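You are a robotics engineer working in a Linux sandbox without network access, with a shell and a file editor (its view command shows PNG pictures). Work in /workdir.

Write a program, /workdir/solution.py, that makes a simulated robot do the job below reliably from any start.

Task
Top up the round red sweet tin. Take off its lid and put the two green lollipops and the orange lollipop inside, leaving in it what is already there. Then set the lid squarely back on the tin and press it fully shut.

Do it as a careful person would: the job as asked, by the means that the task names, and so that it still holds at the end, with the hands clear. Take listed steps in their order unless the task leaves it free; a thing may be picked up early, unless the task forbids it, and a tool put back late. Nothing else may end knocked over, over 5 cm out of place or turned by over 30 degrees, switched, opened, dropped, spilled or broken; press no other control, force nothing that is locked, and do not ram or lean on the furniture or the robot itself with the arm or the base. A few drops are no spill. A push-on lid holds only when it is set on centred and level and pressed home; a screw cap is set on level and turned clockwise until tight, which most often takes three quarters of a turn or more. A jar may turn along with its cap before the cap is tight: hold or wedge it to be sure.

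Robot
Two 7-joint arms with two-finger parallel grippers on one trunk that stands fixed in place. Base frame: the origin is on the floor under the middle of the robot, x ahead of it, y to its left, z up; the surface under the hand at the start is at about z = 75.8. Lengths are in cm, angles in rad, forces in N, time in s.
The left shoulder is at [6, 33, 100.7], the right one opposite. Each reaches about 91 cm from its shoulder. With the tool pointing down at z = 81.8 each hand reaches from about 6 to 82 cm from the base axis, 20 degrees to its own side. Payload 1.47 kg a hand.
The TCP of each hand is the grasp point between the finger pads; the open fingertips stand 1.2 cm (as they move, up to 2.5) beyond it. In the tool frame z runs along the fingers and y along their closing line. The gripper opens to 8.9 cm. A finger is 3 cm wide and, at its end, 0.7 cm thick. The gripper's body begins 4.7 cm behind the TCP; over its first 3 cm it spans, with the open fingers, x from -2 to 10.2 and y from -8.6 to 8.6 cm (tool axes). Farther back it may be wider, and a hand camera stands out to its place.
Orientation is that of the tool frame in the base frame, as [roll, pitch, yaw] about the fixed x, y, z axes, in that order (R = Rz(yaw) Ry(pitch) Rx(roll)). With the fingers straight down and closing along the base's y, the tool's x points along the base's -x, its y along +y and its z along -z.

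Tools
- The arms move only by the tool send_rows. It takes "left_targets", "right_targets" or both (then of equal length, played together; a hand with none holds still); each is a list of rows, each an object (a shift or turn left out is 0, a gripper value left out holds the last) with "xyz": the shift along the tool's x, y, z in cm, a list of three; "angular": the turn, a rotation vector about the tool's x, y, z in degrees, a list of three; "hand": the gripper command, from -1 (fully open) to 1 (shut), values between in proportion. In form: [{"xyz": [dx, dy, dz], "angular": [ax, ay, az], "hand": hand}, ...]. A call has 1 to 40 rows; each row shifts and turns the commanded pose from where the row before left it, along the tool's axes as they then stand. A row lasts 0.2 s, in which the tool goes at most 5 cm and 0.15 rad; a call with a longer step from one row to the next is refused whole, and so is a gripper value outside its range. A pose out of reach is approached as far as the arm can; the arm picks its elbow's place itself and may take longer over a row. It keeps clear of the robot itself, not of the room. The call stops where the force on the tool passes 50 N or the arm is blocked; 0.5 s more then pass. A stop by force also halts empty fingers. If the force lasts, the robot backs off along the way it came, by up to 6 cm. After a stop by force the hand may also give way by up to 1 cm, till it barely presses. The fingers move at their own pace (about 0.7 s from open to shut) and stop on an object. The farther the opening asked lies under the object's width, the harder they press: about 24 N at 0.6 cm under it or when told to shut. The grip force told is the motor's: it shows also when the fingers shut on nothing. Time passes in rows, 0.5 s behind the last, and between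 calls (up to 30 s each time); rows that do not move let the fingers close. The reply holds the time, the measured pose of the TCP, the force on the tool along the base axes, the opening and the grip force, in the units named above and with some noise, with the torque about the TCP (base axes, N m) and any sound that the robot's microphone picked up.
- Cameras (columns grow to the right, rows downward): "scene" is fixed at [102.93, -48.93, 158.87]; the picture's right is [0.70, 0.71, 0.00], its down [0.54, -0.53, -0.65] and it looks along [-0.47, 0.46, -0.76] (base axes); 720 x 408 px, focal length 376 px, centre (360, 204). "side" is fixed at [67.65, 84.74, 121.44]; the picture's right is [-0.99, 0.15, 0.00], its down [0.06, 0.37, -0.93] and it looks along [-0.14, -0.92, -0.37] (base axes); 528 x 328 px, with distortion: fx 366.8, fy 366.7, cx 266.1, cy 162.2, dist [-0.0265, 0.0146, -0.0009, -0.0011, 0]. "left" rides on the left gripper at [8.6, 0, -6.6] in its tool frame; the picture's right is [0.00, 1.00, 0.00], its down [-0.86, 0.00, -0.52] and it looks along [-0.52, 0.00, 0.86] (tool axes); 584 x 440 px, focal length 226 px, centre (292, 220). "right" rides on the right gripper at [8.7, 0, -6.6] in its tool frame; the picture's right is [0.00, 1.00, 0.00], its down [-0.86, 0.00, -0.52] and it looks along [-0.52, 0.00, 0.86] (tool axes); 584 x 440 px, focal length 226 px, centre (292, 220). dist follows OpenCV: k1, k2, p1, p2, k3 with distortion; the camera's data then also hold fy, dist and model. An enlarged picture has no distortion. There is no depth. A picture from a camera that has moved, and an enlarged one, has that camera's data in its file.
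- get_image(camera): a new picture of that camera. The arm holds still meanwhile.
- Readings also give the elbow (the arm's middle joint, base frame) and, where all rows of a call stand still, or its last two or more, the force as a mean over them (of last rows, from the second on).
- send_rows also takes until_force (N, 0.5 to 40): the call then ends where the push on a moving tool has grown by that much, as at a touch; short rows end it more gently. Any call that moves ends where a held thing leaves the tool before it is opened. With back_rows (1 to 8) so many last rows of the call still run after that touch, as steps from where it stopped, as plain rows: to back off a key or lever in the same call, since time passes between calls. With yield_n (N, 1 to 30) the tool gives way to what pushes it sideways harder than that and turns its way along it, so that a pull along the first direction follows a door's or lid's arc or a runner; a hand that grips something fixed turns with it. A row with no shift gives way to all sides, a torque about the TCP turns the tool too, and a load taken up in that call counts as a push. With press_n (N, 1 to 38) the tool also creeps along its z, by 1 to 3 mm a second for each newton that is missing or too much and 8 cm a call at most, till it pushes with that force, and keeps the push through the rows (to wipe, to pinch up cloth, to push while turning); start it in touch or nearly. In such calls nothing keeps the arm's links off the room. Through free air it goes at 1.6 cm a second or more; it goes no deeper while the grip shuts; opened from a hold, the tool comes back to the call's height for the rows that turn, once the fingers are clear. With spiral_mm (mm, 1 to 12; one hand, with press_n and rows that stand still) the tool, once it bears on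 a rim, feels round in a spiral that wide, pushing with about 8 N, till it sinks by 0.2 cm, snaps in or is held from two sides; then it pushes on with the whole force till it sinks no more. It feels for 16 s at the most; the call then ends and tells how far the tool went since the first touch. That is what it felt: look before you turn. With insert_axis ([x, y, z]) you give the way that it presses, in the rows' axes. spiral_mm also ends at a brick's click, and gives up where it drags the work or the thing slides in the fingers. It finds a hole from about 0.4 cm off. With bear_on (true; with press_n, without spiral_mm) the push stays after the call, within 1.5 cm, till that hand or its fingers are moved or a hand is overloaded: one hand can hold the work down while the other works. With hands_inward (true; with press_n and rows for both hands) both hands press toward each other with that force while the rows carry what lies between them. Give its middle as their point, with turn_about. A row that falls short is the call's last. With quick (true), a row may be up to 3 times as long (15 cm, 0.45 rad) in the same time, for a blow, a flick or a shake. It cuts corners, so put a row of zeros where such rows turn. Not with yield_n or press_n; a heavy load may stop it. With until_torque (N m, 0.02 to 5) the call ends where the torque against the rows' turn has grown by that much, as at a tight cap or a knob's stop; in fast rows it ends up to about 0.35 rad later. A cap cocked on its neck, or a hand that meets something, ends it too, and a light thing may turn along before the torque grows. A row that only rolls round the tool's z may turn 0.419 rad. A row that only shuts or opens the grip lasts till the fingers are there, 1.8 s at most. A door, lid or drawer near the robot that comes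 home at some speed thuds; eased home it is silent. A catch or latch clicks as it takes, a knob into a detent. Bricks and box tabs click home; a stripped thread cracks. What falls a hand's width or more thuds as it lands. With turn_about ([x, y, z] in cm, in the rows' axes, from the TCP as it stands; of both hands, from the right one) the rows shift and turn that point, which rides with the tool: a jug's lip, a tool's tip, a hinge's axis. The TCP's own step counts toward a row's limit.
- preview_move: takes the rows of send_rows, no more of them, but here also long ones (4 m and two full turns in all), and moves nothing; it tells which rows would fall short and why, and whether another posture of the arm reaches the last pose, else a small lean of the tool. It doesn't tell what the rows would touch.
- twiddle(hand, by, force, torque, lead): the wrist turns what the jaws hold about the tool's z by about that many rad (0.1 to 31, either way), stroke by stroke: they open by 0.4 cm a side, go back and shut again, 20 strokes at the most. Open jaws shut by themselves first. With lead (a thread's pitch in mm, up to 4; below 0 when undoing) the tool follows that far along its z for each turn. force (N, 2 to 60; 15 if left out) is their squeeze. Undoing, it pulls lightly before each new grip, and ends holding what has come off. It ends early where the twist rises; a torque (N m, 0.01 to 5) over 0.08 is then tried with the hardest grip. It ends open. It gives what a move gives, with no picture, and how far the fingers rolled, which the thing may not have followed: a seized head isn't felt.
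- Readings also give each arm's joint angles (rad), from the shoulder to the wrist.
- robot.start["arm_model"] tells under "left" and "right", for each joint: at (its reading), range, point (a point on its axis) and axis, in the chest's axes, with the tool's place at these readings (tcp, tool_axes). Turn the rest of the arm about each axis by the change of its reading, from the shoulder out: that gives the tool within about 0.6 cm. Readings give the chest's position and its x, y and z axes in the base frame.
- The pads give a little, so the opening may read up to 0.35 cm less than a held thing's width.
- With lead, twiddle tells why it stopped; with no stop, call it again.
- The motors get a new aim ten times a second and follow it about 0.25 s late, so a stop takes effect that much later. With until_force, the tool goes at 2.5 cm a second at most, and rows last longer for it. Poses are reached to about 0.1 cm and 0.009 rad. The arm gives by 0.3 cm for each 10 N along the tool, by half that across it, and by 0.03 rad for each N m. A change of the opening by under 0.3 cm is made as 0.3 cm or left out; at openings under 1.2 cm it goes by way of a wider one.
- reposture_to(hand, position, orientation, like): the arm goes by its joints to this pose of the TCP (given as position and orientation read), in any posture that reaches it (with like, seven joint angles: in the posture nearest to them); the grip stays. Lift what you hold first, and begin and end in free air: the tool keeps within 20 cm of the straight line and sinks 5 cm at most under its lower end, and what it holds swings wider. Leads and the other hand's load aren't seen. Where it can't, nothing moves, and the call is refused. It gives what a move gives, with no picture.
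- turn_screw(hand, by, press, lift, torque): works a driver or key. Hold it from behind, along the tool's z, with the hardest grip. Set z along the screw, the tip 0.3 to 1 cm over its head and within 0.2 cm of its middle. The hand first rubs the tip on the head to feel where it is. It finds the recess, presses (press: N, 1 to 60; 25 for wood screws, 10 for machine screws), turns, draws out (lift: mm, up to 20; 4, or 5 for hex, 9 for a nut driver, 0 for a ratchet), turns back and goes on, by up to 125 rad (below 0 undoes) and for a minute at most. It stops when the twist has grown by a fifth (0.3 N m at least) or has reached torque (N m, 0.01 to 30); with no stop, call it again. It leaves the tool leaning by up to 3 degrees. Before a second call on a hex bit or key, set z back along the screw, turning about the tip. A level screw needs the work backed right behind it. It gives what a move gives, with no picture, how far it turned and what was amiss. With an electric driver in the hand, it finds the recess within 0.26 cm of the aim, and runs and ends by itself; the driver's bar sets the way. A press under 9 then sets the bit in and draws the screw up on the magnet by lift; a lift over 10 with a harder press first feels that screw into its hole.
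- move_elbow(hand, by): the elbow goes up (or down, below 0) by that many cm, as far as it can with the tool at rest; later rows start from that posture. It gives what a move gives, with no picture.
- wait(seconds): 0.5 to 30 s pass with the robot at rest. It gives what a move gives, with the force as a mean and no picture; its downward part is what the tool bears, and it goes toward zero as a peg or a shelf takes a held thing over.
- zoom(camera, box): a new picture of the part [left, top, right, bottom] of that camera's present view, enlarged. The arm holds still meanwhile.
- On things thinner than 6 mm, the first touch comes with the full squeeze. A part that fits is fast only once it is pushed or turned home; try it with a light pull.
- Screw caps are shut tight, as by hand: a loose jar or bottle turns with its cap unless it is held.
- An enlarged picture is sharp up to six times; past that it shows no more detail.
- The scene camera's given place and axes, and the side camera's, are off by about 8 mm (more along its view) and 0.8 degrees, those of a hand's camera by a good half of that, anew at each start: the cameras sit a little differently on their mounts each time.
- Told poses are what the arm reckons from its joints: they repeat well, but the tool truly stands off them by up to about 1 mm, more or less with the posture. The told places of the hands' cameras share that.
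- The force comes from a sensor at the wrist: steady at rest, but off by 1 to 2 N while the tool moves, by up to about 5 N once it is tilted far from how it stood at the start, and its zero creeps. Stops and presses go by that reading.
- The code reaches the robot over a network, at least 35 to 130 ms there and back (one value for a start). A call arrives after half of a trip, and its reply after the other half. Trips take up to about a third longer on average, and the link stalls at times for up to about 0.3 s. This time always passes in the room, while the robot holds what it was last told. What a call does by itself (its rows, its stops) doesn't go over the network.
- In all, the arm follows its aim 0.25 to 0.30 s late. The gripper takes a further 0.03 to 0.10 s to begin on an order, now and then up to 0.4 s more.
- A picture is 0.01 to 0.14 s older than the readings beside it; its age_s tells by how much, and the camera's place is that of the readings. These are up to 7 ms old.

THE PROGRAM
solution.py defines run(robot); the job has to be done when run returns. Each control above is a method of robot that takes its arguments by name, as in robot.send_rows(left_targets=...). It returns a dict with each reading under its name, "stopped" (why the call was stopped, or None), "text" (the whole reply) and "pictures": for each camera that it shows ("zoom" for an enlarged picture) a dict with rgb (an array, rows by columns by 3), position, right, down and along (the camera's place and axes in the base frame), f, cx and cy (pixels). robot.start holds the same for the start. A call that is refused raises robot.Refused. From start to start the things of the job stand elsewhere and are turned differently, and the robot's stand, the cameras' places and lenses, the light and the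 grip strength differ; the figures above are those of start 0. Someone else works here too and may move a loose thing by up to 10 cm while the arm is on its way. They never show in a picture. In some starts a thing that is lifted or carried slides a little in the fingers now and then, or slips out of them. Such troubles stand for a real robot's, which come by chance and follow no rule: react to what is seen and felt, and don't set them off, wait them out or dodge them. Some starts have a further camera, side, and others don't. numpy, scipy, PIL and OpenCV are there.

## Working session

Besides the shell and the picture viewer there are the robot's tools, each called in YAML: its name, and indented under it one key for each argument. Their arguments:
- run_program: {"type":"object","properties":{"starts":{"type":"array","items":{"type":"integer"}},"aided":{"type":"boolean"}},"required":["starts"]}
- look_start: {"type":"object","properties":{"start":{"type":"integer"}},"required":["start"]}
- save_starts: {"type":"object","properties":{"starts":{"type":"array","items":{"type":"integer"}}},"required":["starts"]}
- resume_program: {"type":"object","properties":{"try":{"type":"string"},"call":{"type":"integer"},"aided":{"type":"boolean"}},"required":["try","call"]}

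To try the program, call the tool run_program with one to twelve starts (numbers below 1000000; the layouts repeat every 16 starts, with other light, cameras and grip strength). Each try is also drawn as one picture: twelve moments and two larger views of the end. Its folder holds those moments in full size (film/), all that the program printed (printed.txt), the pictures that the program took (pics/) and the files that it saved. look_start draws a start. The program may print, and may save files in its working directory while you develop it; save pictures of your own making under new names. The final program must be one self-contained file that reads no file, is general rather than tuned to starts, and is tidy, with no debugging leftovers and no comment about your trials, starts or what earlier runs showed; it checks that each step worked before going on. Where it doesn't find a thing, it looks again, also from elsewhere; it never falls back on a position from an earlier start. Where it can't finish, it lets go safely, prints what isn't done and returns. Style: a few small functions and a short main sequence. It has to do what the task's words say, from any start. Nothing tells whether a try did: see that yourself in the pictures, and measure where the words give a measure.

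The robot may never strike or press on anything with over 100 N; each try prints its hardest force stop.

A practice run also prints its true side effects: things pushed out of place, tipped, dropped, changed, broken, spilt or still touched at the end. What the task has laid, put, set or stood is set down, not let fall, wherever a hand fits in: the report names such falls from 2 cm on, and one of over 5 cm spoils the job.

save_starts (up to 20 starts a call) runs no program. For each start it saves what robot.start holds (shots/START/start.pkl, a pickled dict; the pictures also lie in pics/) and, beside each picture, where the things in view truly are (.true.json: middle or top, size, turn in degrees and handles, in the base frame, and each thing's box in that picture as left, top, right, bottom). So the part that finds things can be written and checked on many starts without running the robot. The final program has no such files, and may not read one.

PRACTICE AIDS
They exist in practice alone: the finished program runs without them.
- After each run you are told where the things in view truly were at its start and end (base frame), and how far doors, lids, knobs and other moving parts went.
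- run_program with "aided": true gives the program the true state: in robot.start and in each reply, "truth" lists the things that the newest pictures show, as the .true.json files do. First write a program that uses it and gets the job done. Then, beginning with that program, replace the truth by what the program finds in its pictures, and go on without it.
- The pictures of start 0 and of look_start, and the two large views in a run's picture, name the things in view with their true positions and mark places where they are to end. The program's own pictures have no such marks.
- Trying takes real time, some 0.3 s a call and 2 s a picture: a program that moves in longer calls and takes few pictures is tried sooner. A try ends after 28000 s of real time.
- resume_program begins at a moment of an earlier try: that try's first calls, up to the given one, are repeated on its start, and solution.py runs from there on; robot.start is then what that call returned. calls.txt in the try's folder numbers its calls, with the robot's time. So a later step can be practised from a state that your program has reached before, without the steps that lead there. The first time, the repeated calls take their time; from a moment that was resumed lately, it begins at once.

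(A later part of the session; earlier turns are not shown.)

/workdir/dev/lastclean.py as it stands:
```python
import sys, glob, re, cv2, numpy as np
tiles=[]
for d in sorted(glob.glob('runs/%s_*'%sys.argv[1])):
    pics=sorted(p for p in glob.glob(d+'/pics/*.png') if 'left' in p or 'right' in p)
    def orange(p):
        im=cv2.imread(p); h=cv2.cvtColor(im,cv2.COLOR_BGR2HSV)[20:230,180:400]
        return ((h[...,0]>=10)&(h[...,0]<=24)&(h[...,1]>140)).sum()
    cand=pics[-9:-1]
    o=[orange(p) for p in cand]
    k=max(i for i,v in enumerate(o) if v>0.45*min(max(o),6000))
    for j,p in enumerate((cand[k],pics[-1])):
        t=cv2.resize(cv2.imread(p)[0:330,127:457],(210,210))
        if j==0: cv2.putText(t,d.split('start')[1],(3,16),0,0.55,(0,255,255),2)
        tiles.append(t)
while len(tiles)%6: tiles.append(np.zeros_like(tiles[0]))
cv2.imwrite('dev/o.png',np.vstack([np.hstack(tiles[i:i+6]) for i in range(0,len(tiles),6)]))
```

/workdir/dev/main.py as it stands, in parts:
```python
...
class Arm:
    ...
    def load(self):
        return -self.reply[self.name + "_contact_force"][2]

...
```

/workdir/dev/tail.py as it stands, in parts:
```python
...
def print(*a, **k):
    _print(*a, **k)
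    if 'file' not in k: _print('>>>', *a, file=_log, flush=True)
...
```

View /workdir/dev/o.png

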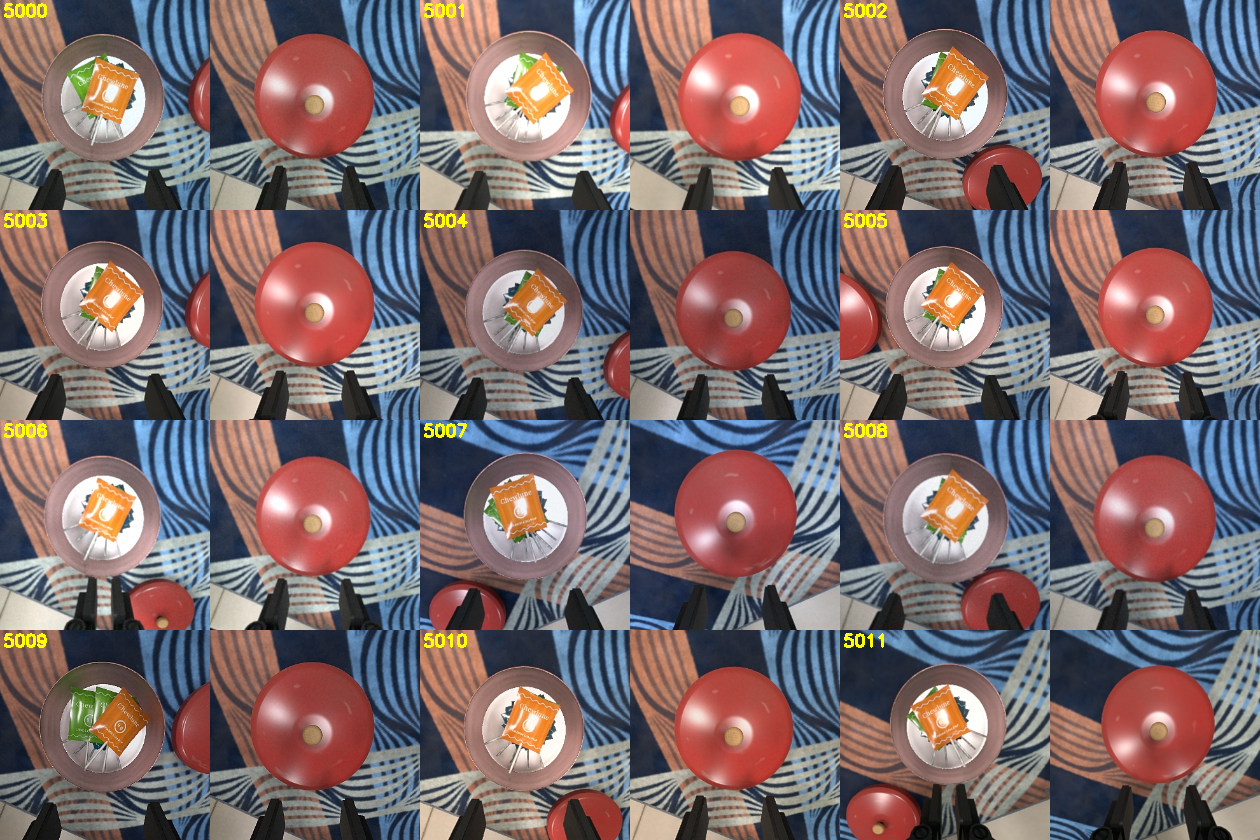

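run_program:
  starts: [5012,5013,5014,5015,5016,5017,5018,5019,5028,5029,5030,5031]

```text
start 5012: the program ran to its end; ended at 249 s after 131 calls; force stops 0; side effects: none; picture: runs/040_start5012/film.png
truly, at the start (base frame, cm): sweet tin middle [63.0, 5.0, 80.0], turned -90.0 degrees; lollipop middle [51.0, 31.6, 76.4], turned -74.0 degrees; lollipop middle [75.0, 27.5, 76.4], turned 140.0 degrees; lollipop middle [57.7, -34.4, 76.4], turned 61.0 degrees; lid middle [63.0, 5.0, 84.8], turned -90.0 degrees
truly, at the end (base frame, cm): sweet tin middle [63.0, 5.0, 80.0], turned -90.0 degrees; lollipop middle [63.1, 4.8, 81.6], turned -158.0 degrees; lollipop middle [62.9, 5.2, 80.8], turned -174.0 degrees; lollipop middle [63.1, 4.8, 82.4], turned 172.0 degrees; lollipop gift pack middle [47.2, -65.8, 90.0], turned -5.0 degrees; lollipop gift pack middle [47.2, -65.5, 86.0], turned 180.0 degrees; lollipop gift pack middle [47.2, -65.1, 82.0], turned -10.0 degrees; lid middle [63.0, 5.0, 84.8], turned -89.0 degrees; lollipop gift pack middle [47.2, -65.0, 78.0], turned 180.0 degrees; lollipop gift pack middle [74.2, -61.0, 98.0], turned 10.0 degrees; lollipop gift pack middle [74.2, -61.5, 94.0], turned 178.0 degrees
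Done: the lollipops are in and the lid is shut.

start 5013: the program ran to its end; ended at 254 s after 145 calls; force stops 0; side effects: none; picture: runs/040_start5013/film.png
truly, at the start (base frame, cm): sweet tin middle [58.0, 0.0, 80.0], turned -90.0 degrees; lollipop middle [45.8, 6.7, 76.4], turned -85.0 degrees; lollipop middle [68.8, 21.7, 76.4], turned -93.0 degrees; lollipop middle [63.5, -32.7, 76.4], turned -20.0 degrees; lid middle [58.0, 0.0, 84.8], turned -90.0 degrees
truly, at the end (base frame, cm): sweet tin middle [58.0, 0.0, 80.0], turned -90.0 degrees; lollipop middle [57.5, 0.0, 81.6], turned -177.0 degrees; lollipop middle [58.0, 0.0, 80.8], turned -176.0 degrees; lollipop middle [58.0, 0.3, 82.4], turned 168.0 degrees; lollipop gift pack middle [42.2, -70.8, 90.0], turned -5.0 degrees; lollipop gift pack middle [42.2, -70.5, 86.0], turned -180.0 degrees; lollipop gift pack middle [69.2, -66.0, 98.0], turned 10.0 degrees; lollipop gift pack middle [42.2, -70.1, 82.0], turned -10.0 degrees; lid middle [58.0, 0.0, 84.8], turned -89.0 degrees; lollipop gift pack middle [69.2, -66.5, 94.0], turned 178.0 degrees
Setback: stopped in row 5 (right hand): the held thing left the tool; the commanded pose is now the measured one
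Done: the lollipops are in and the lid is shut.

start 5014: the program ran to its end; ended at 223 s after 130 calls; force stops 0; side effects: none; picture: runs/040_start5014/film.png
truly, at the start (base frame, cm): sweet tin middle [53.0, 10.0, 80.0], turned -90.0 degrees; lollipop middle [35.4, 21.3, 76.4], turned 97.0 degrees; lollipop middle [80.7, 32.8, 76.4], turned -45.0 degrees; lollipop middle [54.5, -24.2, 76.4], turned 6.0 degrees; lid middle [53.0, 10.0, 84.8], turned -90.0 degrees
truly, at the end (base frame, cm): sweet tin middle [53.1, 10.0, 80.0], turned -90.0 degrees; lollipop middle [52.7, 10.0, 80.8], turned -177.0 degrees; lollipop middle [52.8, 10.1, 81.6], turned -162.0 degrees; lollipop middle [52.9, 10.2, 82.4], turned -177.0 degrees; lollipop gift pack middle [37.2, -60.8, 90.0], turned -5.0 degrees; lollipop gift pack middle [64.2, -56.0, 98.0], turned 10.0 degrees; lollipop gift pack middle [37.2, -60.5, 86.0], turned -180.0 degrees; lollipop gift pack middle [64.2, -56.5, 94.0], turned 178.0 degrees; lid middle [53.1, 10.0, 84.8], turned -91.0 degrees; lollipop gift pack middle [37.2, -60.1, 82.0], turned -10.0 degrees; lollipop gift pack middle [64.2, -57.4, 90.0], turned 5.0 degrees; lollipop gift pack middle [64.2, -57.7, 86.0], turned -170.0 degrees; lollipop gift pack middle [37.2, -60.0, 78.0], turned 180.0 degrees; lollipop gift pack middle [63.4, -57.8, 82.0], turned 170.0 degrees; lollipop gift pack middle [62.8, -58.9, 78.0], turned 180.0 degrees
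Done: the lollipops are in and the lid is shut.

start 5015: the program ran to its end; ended at 227 s after 130 calls; force stops 0; side effects: none; picture: runs/040_start5015/film.png
truly, at the start (base frame, cm): sweet tin middle [58.0, 5.0, 80.0], turned -90.0 degrees; lollipop middle [41.5, 15.4, 76.4], turned -176.0 degrees; lollipop middle [71.3, 28.1, 76.4], turned 156.0 degrees; lollipop middle [47.1, -23.4, 76.4], turned -48.0 degrees; lid middle [58.0, 5.0, 84.8], turned -90.0 degrees
truly, at the end (base frame, cm): sweet tin middle [58.1, 5.1, 80.0], turned -90.0 degrees; lollipop middle [57.8, 5.1, 80.8], turned -177.0 degrees; lollipop middle [58.0, 5.1, 81.6], turned -177.0 degrees; lollipop middle [57.7, 5.1, 82.4], turned -177.0 degrees; lollipop gift pack middle [42.2, -65.8, 90.0], turned -5.0 degrees; lollipop gift pack middle [42.2, -65.5, 86.0], turned 180.0 degrees; lollipop gift pack middle [42.2, -65.1, 82.0], turned -10.0 degrees; lollipop gift pack middle [69.2, -61.0, 98.0], turned 10.0 degrees; lid middle [58.1, 5.1, 84.8], turned -90.0 degrees; lollipop gift pack middle [69.2, -61.5, 94.0], turned 178.0 degrees; lollipop gift pack middle [42.2, -65.0, 78.0], turned 180.0 degrees; lollipop gift pack middle [69.2, -62.4, 90.0], turned 5.0 degrees; lollipop gift pack middle [69.2, -62.7, 86.0], turned -170.0 degrees
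Done: the lollipops are in and the lid is shut.

start 5016: the program ran to its end; ended at 314 s after 187 calls; force stops 0; side effects: none; picture: runs/040_start5016/film.png
truly, at the start (base frame, cm): sweet tin middle [63.0, -5.0, 80.0], turned -90.0 degrees; lollipop middle [57.9, 29.2, 76.4], turned -21.0 degrees; lollipop middle [81.3, 29.0, 76.4], turned 20.0 degrees; lollipop middle [57.8, -32.4, 76.4], turned 66.0 degrees; lid middle [63.0, -5.0, 84.8], turned -90.0 degrees
truly, at the end (base frame, cm): sweet tin middle [63.0, -5.0, 80.0], turned -90.0 degrees; lollipop middle [63.2, -5.1, 80.8], turned -176.0 degrees; lollipop middle [62.6, -4.9, 81.6], turned -177.0 degrees; lollipop middle [62.8, -5.0, 82.4], turned 168.0 degrees; lid middle [63.0, -5.0, 84.8], turned -90.0 degrees; lollipop gift pack middle [47.2, -75.8, 90.0], turned -5.0 degrees
Setback: stopped in row 8 (left hand): the held thing left the tool; the commanded pose is now the measured one
Setback: the fingers did not get down beside the lollipop
Setback: the left hand fell short
Done: the lollipops are in and the lid is shut.

start 5017: the program ran to its end; ended at 228 s after 131 calls; force stops 0; side effects: none; picture: runs/040_start5017/film.png
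truly, at the start (base frame, cm): sweet tin middle [58.0, 5.0, 80.0], turned -90.0 degrees; lollipop middle [49.6, 28.0, 76.4], turned -178.0 degrees; lollipop middle [65.7, 35.0, 76.4], turned 2.0 degrees; lollipop middle [49.6, -34.5, 76.4], turned 73.0 degrees; lid middle [58.0, 5.0, 84.8], turned -90.0 degrees
truly, at the end (base frame, cm): sweet tin middle [58.1, 5.1, 80.0], turned -90.0 degrees; lollipop middle [57.4, 4.8, 80.8], turned -176.0 degrees; lollipop middle [58.3, 5.3, 81.6], turned -161.0 degrees; lollipop middle [58.3, 5.4, 82.4], turned 170.0 degrees; lollipop gift pack middle [42.2, -65.8, 90.0], turned -5.0 degrees; lollipop gift pack middle [42.2, -65.5, 86.0], turned 180.0 degrees; lollipop gift pack middle [69.2, -61.0, 98.0], turned 10.0 degrees; lollipop gift pack middle [42.2, -65.1, 82.0], turned -10.0 degrees; lid middle [58.1, 5.1, 84.8], turned -90.0 degrees; lollipop gift pack middle [69.2, -61.5, 94.0], turned 178.0 degrees; lollipop gift pack middle [42.2, -65.0, 78.0], turned 180.0 degrees; lollipop gift pack middle [69.2, -62.4, 90.0], turned 5.0 degrees; lollipop middle [58.2, 6.4, 80.0], turned 140.0 degrees; lollipop middle [58.3, 3.6, 79.2], turned -135.0 degrees; lollipop middle [57.8, 5.7, 78.4], turned 160.0 degrees; lollipop gift pack middle [69.2, -62.7, 86.0], turned -170.0 degrees
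Done: the lollipops are in and the lid is shut.

start 5018: the program ran to its end; ended at 236 s after 130 calls; force stops 0; side effects: none; picture: runs/040_start5018/film.png
truly, at the start (base frame, cm): sweet tin middle [63.0, -5.0, 80.0], turned -90.0 degrees; lollipop middle [63.9, 11.8, 76.4], turned 30.0 degrees; lollipop middle [79.4, 23.7, 76.4], turned -166.0 degrees; lollipop middle [49.1, -4.7, 76.4], turned -62.0 degrees; lid middle [63.0, -5.0, 84.8], turned -90.0 degrees
truly, at the end (base frame, cm): sweet tin middle [63.0, -5.0, 80.0], turned -90.0 degrees; lollipop middle [62.8, -5.2, 80.8], turned -176.0 degrees; lollipop middle [62.7, -5.0, 81.6], turned -176.0 degrees; lollipop middle [62.5, -5.0, 82.4], turned -178.0 degrees; lid middle [63.0, -5.0, 84.8], turned -90.0 degrees; lollipop gift pack middle [47.2, -75.8, 90.0], turned -5.0 degrees
Done: the lollipops are in and the lid is shut.

start 5019: the program ran to its end; ended at 251 s after 135 calls; force stops 0; side effects: none; picture: runs/040_start5019/film.png
truly, at the start (base frame, cm): sweet tin middle [63.0, 0.0, 80.0], turned -90.0 degrees; lollipop middle [48.2, 2.5, 76.4], turned 52.0 degrees; lollipop middle [66.6, 34.4, 76.4], turned 149.0 degrees; lollipop middle [59.4, -38.1, 76.4], turned 33.0 degrees; lid middle [63.0, 0.0, 84.8], turned -90.0 degrees
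truly, at the end (base frame, cm): sweet tin middle [63.1, -0.2, 80.0], turned -90.0 degrees; lollipop middle [62.7, -0.2, 80.8], turned -176.0 degrees; lollipop middle [62.8, 0.2, 81.6], turned -176.0 degrees; lollipop middle [63.1, -0.2, 82.4], turned 169.0 degrees; lollipop gift pack middle [47.2, -70.8, 90.0], turned -5.0 degrees; lollipop gift pack middle [47.2, -70.5, 86.0], turned 180.0 degrees; lollipop gift pack middle [47.2, -70.1, 82.0], turned -10.0 degrees
Done: the lollipops are in and the lid is shut.

start 5028: the program ran to its end; ended at 234 s after 133 calls; force stops 0; side effects: none; picture: runs/040_start5028/film.png
truly, at the start (base frame, cm): sweet tin middle [63.0, 5.0, 80.0], turned -90.0 degrees; lollipop middle [51.0, 31.6, 76.4], turned -74.0 degrees; lollipop middle [75.0, 27.5, 76.4], turned 140.0 degrees; lollipop middle [57.7, -34.4, 76.4], turned 61.0 degrees; lid middle [63.0, 5.0, 84.8], turned -90.0 degrees
truly, at the end (base frame, cm): sweet tin middle [62.9, 5.0, 80.0], turned -90.0 degrees; lollipop middle [62.7, 4.9, 81.6], turned -159.0 degrees; lollipop middle [63.1, 5.0, 80.8], turned -174.0 degrees; lollipop middle [62.9, 5.0, 82.4], turned 171.0 degrees; lollipop gift pack middle [47.2, -65.8, 90.0], turned -5.0 degrees; lollipop gift pack middle [47.2, -65.5, 86.0], turned 180.0 degrees; lollipop gift pack middle [47.2, -65.1, 82.0], turned -10.0 degrees; lid middle [62.9, 5.0, 84.8], turned -90.0 degrees; lollipop gift pack middle [47.2, -65.0, 78.0], turned 180.0 degrees; lollipop gift pack middle [74.2, -61.0, 98.0], turned 10.0 degrees; lollipop gift pack middle [74.2, -61.5, 94.0], turned 178.0 degrees
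Done: the lollipops are in and the lid is shut.

start 5029: the program ran to its end; ended at 252 s after 149 calls; force stops 0; side effects: none; picture: runs/040_start5029/film.png
truly, at the start (base frame, cm): sweet tin middle [58.0, 0.0, 80.0], turned -90.0 degrees; lollipop middle [45.8, 6.6, 76.4], turned -85.0 degrees; lollipop middle [68.8, 21.6, 76.4], turned -93.0 degrees; lollipop middle [63.5, -32.7, 76.4], turned -20.0 degrees; lid middle [58.0, 0.0, 84.8], turned -90.0 degrees
truly, at the end (base frame, cm): sweet tin middle [58.1, -0.1, 80.0], turned -90.0 degrees; lollipop middle [57.8, 0.2, 81.6], turned -177.0 degrees; lollipop middle [58.3, 0.3, 80.8], turned -177.0 degrees; lollipop middle [58.4, -0.1, 82.4], turned 168.0 degrees; lollipop gift pack middle [42.2, -70.8, 90.0], turned -5.0 degrees; lollipop gift pack middle [42.2, -70.5, 86.0], turned 180.0 degrees; lollipop gift pack middle [69.2, -66.0, 98.0], turned 10.0 degrees; lollipop gift pack middle [42.2, -70.1, 82.0], turned -10.0 degrees; lid middle [58.1, -0.1, 84.8], turned -89.0 degrees; lollipop gift pack middle [69.2, -66.5, 94.0], turned 178.0 degrees
Setback: the lollipop was missed
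Done: the lollipops are in and the lid is shut.

start 5030: the program ran to its end; ended at 248 s after 145 calls; force stops 0; side effects: none; picture: runs/040_start5030/film.png
truly, at the start (base frame, cm): sweet tin middle [53.0, 10.0, 80.0], turned -90.0 degrees; lollipop middle [35.4, 21.3, 76.4], turned 97.0 degrees; lollipop middle [80.7, 32.8, 76.4], turned -45.0 degrees; lollipop middle [54.5, -24.2, 76.4], turned 6.0 degrees; lid middle [53.0, 10.0, 84.8], turned -90.0 degrees
truly, at the end (base frame, cm): sweet tin middle [53.0, 10.0, 80.0], turned -90.0 degrees; lollipop middle [52.8, 9.9, 80.8], turned -173.0 degrees; lollipop middle [53.3, 9.9, 81.6], turned -158.0 degrees; lollipop middle [53.0, 9.9, 82.4], turned -173.0 degrees; lollipop gift pack middle [37.2, -60.8, 90.0], turned -5.0 degrees; lollipop gift pack middle [64.2, -56.0, 98.0], turned 10.0 degrees; lollipop gift pack middle [37.2, -60.5, 86.0], turned -180.0 degrees; lollipop gift pack middle [64.2, -56.5, 94.0], turned 178.0 degrees; lid middle [53.0, 10.0, 84.8], turned -91.0 degrees; lollipop gift pack middle [37.2, -60.1, 82.0], turned -10.0 degrees; lollipop gift pack middle [64.2, -57.4, 90.0], turned 5.0 degrees; lollipop gift pack middle [64.2, -57.7, 86.0], turned -170.0 degrees; lollipop gift pack middle [37.2, -60.0, 78.0], turned 180.0 degrees; lollipop gift pack middle [63.4, -57.8, 82.0], turned 170.0 degrees; lollipop gift pack middle [62.8, -58.9, 78.0], turned 180.0 degrees
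Setback: the lollipop was missed
Done: the lollipops are in and the lid is shut.

start 5031: the program ran to its end; ended at 217 s after 132 calls; force stops 0; side effects: none; picture: runs/040_start5031/film.png
truly, at the start (base frame, cm): sweet tin middle [58.0, 5.0, 80.0], turned -90.0 degrees; lollipop middle [41.5, 15.4, 76.4], turned -176.0 degrees; lollipop middle [71.3, 28.1, 76.4], turned 156.0 degrees; lollipop middle [47.1, -23.4, 76.4], turned -48.0 degrees; lid middle [58.0, 5.0, 84.8], turned -90.0 degrees
truly, at the end (base frame, cm): sweet tin middle [58.1, 5.0, 80.0], turned -90.0 degrees; lollipop middle [58.0, 5.1, 80.8], turned -174.0 degrees; lollipop middle [57.9, 5.1, 81.5], turned -174.0 degrees; lollipop middle [57.8, 5.2, 82.3], turned -174.0 degrees; lollipop gift pack middle [42.2, -65.8, 90.0], turned -5.0 degrees; lollipop gift pack middle [42.2, -65.5, 86.0], turned 180.0 degrees; lollipop gift pack middle [69.2, -61.0, 98.0], turned 10.0 degrees; lollipop gift pack middle [42.2, -65.1, 82.0], turned -10.0 degrees; lid middle [58.1, 5.0, 84.8], turned -89.0 degrees; lollipop gift pack middle [69.2, -61.5, 94.0], turned 178.0 degrees; lollipop gift pack middle [42.2, -65.0, 78.0], turned 180.0 degrees; lollipop gift pack middle [69.2, -62.4, 90.0], turned 5.0 degrees; lollipop gift pack middle [69.2, -62.7, 86.0], turned -170.0 degrees
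Done: the lollipops are in and the lid is shut.
```

```bash
cd /workdir; python dev/lastclean.py 040; cat runs/040_start5016/printed.txt; grep -c "held thing left" runs/039_*/printed.txt runs/040_*/printed.txt | grep -v ":0"; grep -c -E "missed|did not get down" runs/039_*/printed.txt runs/040_*/printed.txt | grep -v ":0"; cmp solution.py dev/main.py && cmp solution.py runs/040_start5016/solution.py && echo same
```

```text
Setback: stopped in row 8 (left hand): the held thing left the tool; the commanded pose is now the measured one
Setback: the fingers did not get down beside the lollipop
Setback: the left hand fell short
Done: the lollipops are in and the lid is shut.
runs/039_start5006/printed.txt:2
runs/039_start5009/printed.txt:1
runs/039_start5011/printed.txt:1
runs/040_start5013/printed.txt:1
runs/040_start5016/printed.txt:1
runs/039_start5001/printed.txt:1
runs/039_start5007/printed.txt:1
runs/039_start5010/printed.txt:1
runs/040_start5016/printed.txt:1
runs/040_start5029/printed.txt:1
runs/040_start5030/printed.txt:1
same
```

View /workdir/dev/o.png

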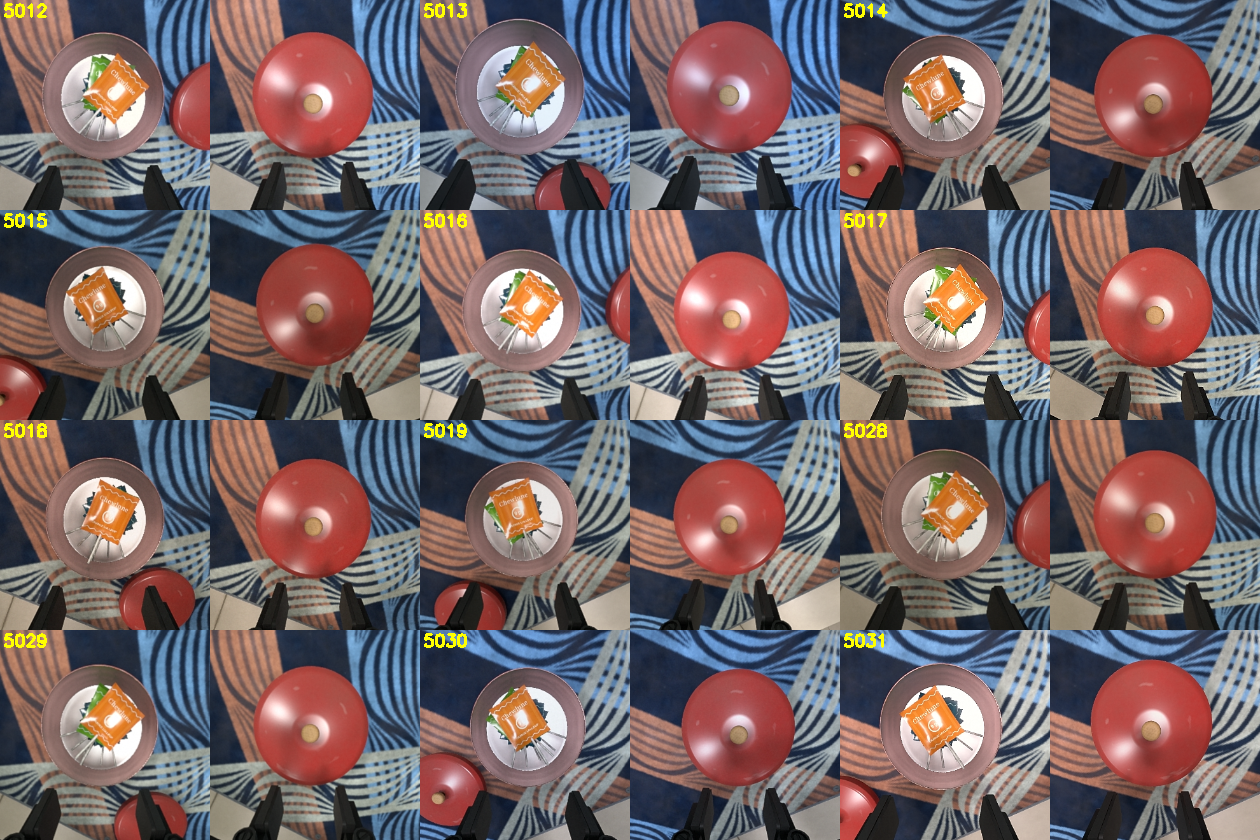

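View /workdir/runs/040_start5016/film.png

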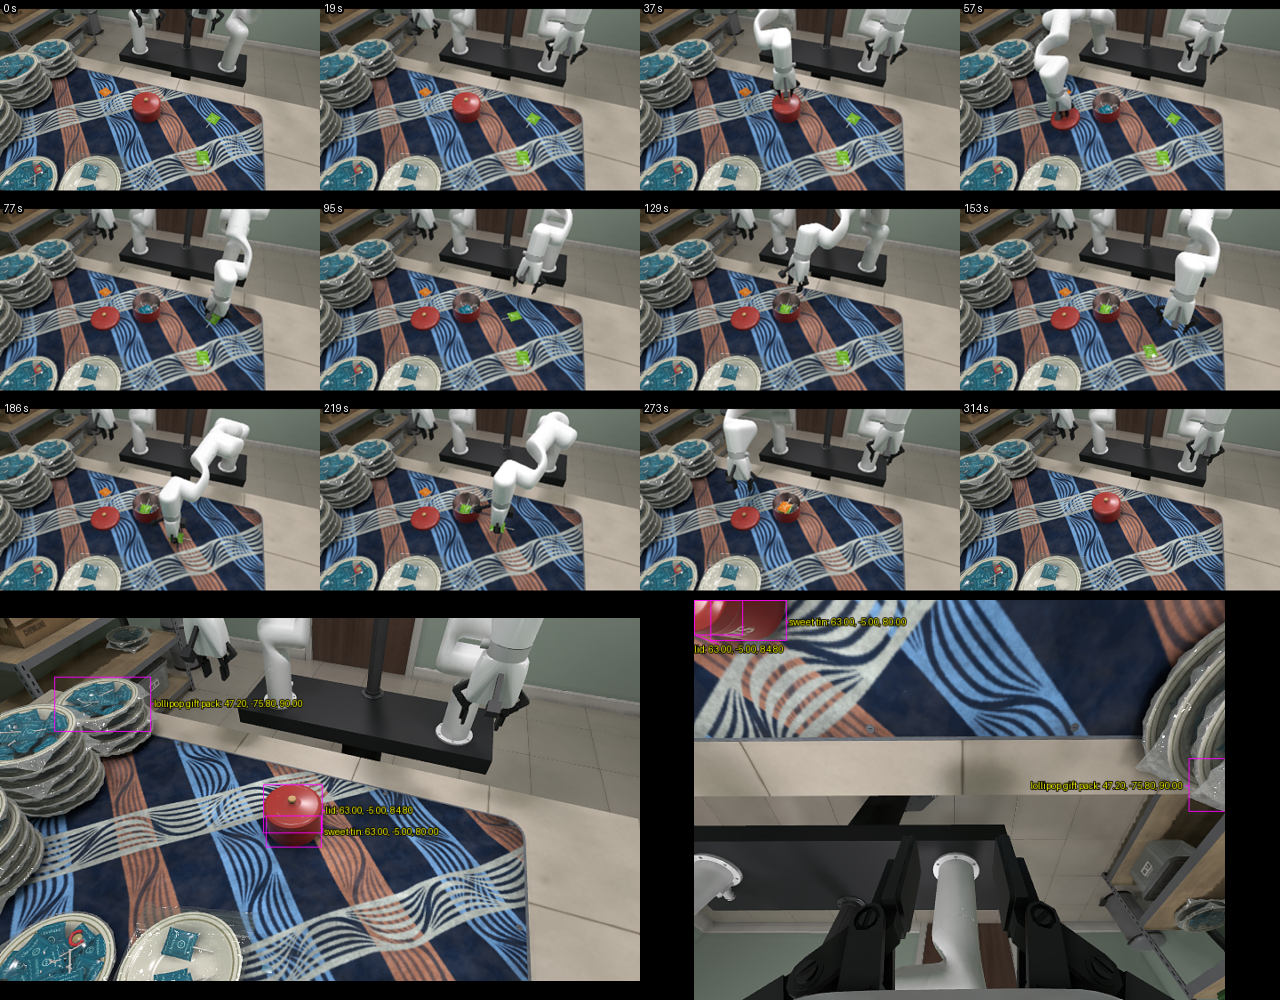

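```bash
cd /workdir; cat dev/main.py dev/tail.py > solution.py
```

```text
(no output)
```

run_program:
  starts: [5016]

```text
start 5016: the program ran to its end; ended at 225 s after 130 calls; force stops 0; side effects: none; picture: runs/041_start5016/film.png
truly, at the start (base frame, cm): sweet tin middle [63.0, -5.0, 80.0], turned -90.0 degrees; lollipop middle [57.9, 29.2, 76.4], turned -21.0 degrees; lollipop middle [81.3, 29.0, 76.4], turned 20.0 degrees; lollipop middle [57.8, -32.4, 76.4], turned 66.0 degrees; lid middle [63.0, -5.0, 84.8], turned -90.0 degrees
truly, at the end (base frame, cm): sweet tin middle [63.0, -5.0, 80.0], turned -90.0 degrees; lollipop middle [63.1, -5.1, 80.8], turned -177.0 degrees; lollipop middle [63.1, -5.0, 81.6], turned -133.0 degrees; lollipop middle [63.1, -5.3, 82.6], turned 169.0 degrees; lid middle [63.0, -5.0, 84.8], turned -90.0 degrees; lollipop gift pack middle [47.2, -75.8, 90.0], turned -5.0 degrees
Done: the lollipops are in and the lid is shut.
```

```bash
cd /workdir; cp dev/main.py solution.py; d=$(ls -d runs/*_start5016 | tail -1); echo $d; grep -n -B22 -A16 "fell short" $d/log.txt | cut -c1-260
```

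```text
runs/041_start5016
```

```bash
cd /workdir; d=runs/040_start5016; sed -n 95,135p $d/calls.txt | tr '\n' ';'; echo; python - <<'E'
import glob, json
for p in sorted(glob.glob('runs/040_start5016/pics/1[0-4]*.json')+glob.glob('runs/040_start5016/pics/09*.json')):
    j=json.load(open(p)); print(p[-14:], [round(v,1) for v in j['position']], [round(v,2) for v in j['right']])
E
```

```text
95 154.0 s send_rows;96 155.0 s send_rows;97 155.0 s get_image;98 160.6 s send_rows;99 161.6 s send_rows;100 161.6 s get_image;101 166.1 s send_rows;102 169.3 s send_rows;103 170.1 s send_rows;104 171.3 s send_rows;105 173.3 s send_rows;106 173.3 s get_image;107 175.9 s send_rows;108 177.2 s reposture_to;109 185.7 s send_rows;110 186.7 s send_rows;111 188.5 s send_rows;112 189.3 s send_rows;113 190.3 s send_rows;114 191.1 s send_rows;115 192.1 s send_rows;116 192.9 s send_rows;117 195.7 s reposture_to;118 196.8 s send_rows;119 199.4 s send_rows;120 199.5 s get_image;121 200.5 s send_rows;122 202.5 s send_rows;123 202.6 s get_image;124 206.5 s send_rows;125 207.5 s send_rows;126 207.6 s get_image;127 212.1 s send_rows;128 215.0 s send_rows;129 215.8 s send_rows;130 217.0 s send_rows;131 219.0 s send_rows;132 219.0 s get_image;133 222.1 s send_rows;134 223.1 s send_rows;135 228.8 s send_rows;
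/097_left.json [63.6, -5.4, 101.8] [-0.55, -0.83, 0.0]
/100_left.json [56.4, 29.9, 101.0] [-0.06, -1.0, -0.0]
/104_left.json [79.7, 27.9, 101.1] [-0.07, -1.0, 0.0]
/107_left.json [85.7, 30.5, 96.2] [0.36, -0.93, -0.0]
/115_left.json [79.8, 28.0, 101.0] [-0.07, -1.0, 0.0]
/119_left.json [78.5, 22.0, 100.8] [-0.15, -0.99, 0.0]
/123_left.json [69.2, 17.1, 93.5] [-0.5, 0.87, -0.0]
/130_left.json [69.1, 17.1, 92.4] [-0.5, 0.87, -0.0]
/146_left.json [78.6, 21.9, 100.8] [-0.15, -0.99, -0.0]
/149_left.json [73.5, 14.0, 100.9] [-0.27, -0.96, -0.0]
```

```bash
cd /workdir; cat > solution.py <<'E'
def run(robot):
    print(robot.start["text"][:1500])
    print([j["range"] for j in robot.start["arm_model"]["left"]["joints"]] if "arm_model" in robot.start and "joints" in robot.start["arm_model"]["left"] else "")
E
```

```text
(no output)
```

resume_program:
  try: "040_start5016"
  call: 107

```text
start 5016: the program ran to its end; ended at 176 s after 0 calls; force stops 0; side effects: lime lolly is still touched; picture: runs/042_start5016/film.png
truly, at the start (base frame, cm): sweet tin middle [63.0, -5.0, 80.0], turned -90.0 degrees; lollipop middle [57.9, 29.2, 76.4], turned -21.0 degrees; lollipop middle [81.3, 29.0, 76.4], turned 20.0 degrees; lollipop middle [57.8, -32.4, 76.4], turned 66.0 degrees; lid middle [63.0, -5.0, 84.8], turned -90.0 degrees
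truly, at the end (base frame, cm): sweet tin middle [63.0, -5.0, 80.0], turned -90.0 degrees; lollipop middle [63.0, -5.1, 80.8], turned -176.0 degrees; lollipop middle [72.8, 16.3, 85.4], turned 97.0 degrees; lollipop middle [57.8, -32.4, 76.4], turned 66.0 degrees; lollipop middle [63.2, -3.7, 80.0], turned 140.0 degrees; lollipop middle [62.8, -4.3, 78.4], turned 160.0 degrees; wrapper scrap middle [100.0, 3.4, 76.0], its own corners [[99.3, 4.4, 76.0], [99.5, 2.2, 76.0], [100.6, 2.3, 76.0], [100.5, 4.5, 76.0]], 100% lying open; lid middle [74.1, -24.1, 78.2], turned -90.0 degrees; part-filled clear bag middle [104.0, -12.7, 78.2]; lollipop middle [101.3, -13.7, 77.6], turned 97.0 degrees; plate middle [106.3, -12.1, 77.7], turned -90.0 degrees; lollipop gift pack middle [47.2, -75.8, 90.0], turned -5.0 degrees; lollipop middle [115.9, 1.4, 76.4], turned 33.0 degrees
time: 175.9
left_position: [73.0, 13.7, 87.42]
left_orientation: [-3.136, 0.171, -1.463]
left_contact_force: [0.2, 0.0, -0.1]
left_wrist_torque: [0.0, 0.03, 0.01]
left_grip_width: 5.59
left_grasp_force: 20.0
left_joint angles: [0.332, 1.154, 0.01, 0.511, -0.166, 1.546, -1.115]
left_elbow: [33.3, 23.5, 107.8]
left hand out of reach, approached as far as the arm can: row 10 (row 10: the arm is stretched; short by 1.1 cm and 0.122 rad)
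right_position: [42.01, -34.07, 105.95]
right_orientation: [-3.138, 0.0, 0.003]
right_contact_force: [0.3, -0.2, 0.6]
right_wrist_torque: [0.04, 0.04, -0.01]
right_grip_width: 3.28
right_grasp_force: 0.1
right_joint angles: [-0.426, -0.429, 0.318, 2.168, 0.136, 1.386, -0.164]
right_elbow: [-0.3, -28.4, 129.39]
left joints allow a turn about the tool's z of: [1.92, -4.363]
chest position: [0.0, -0.02, 100.69]
chest axes: [[1.0, 0.0, 0.0], [0.0, 1.0, 0.0], [0.0, 0.0, 1.0]]
```

```bash
cd /workdir; cp dev/main.py solution.py; md5sum solution.py
```

```text
48ffa2546a1f5c61ec54a60a4e849362  solution.py
```

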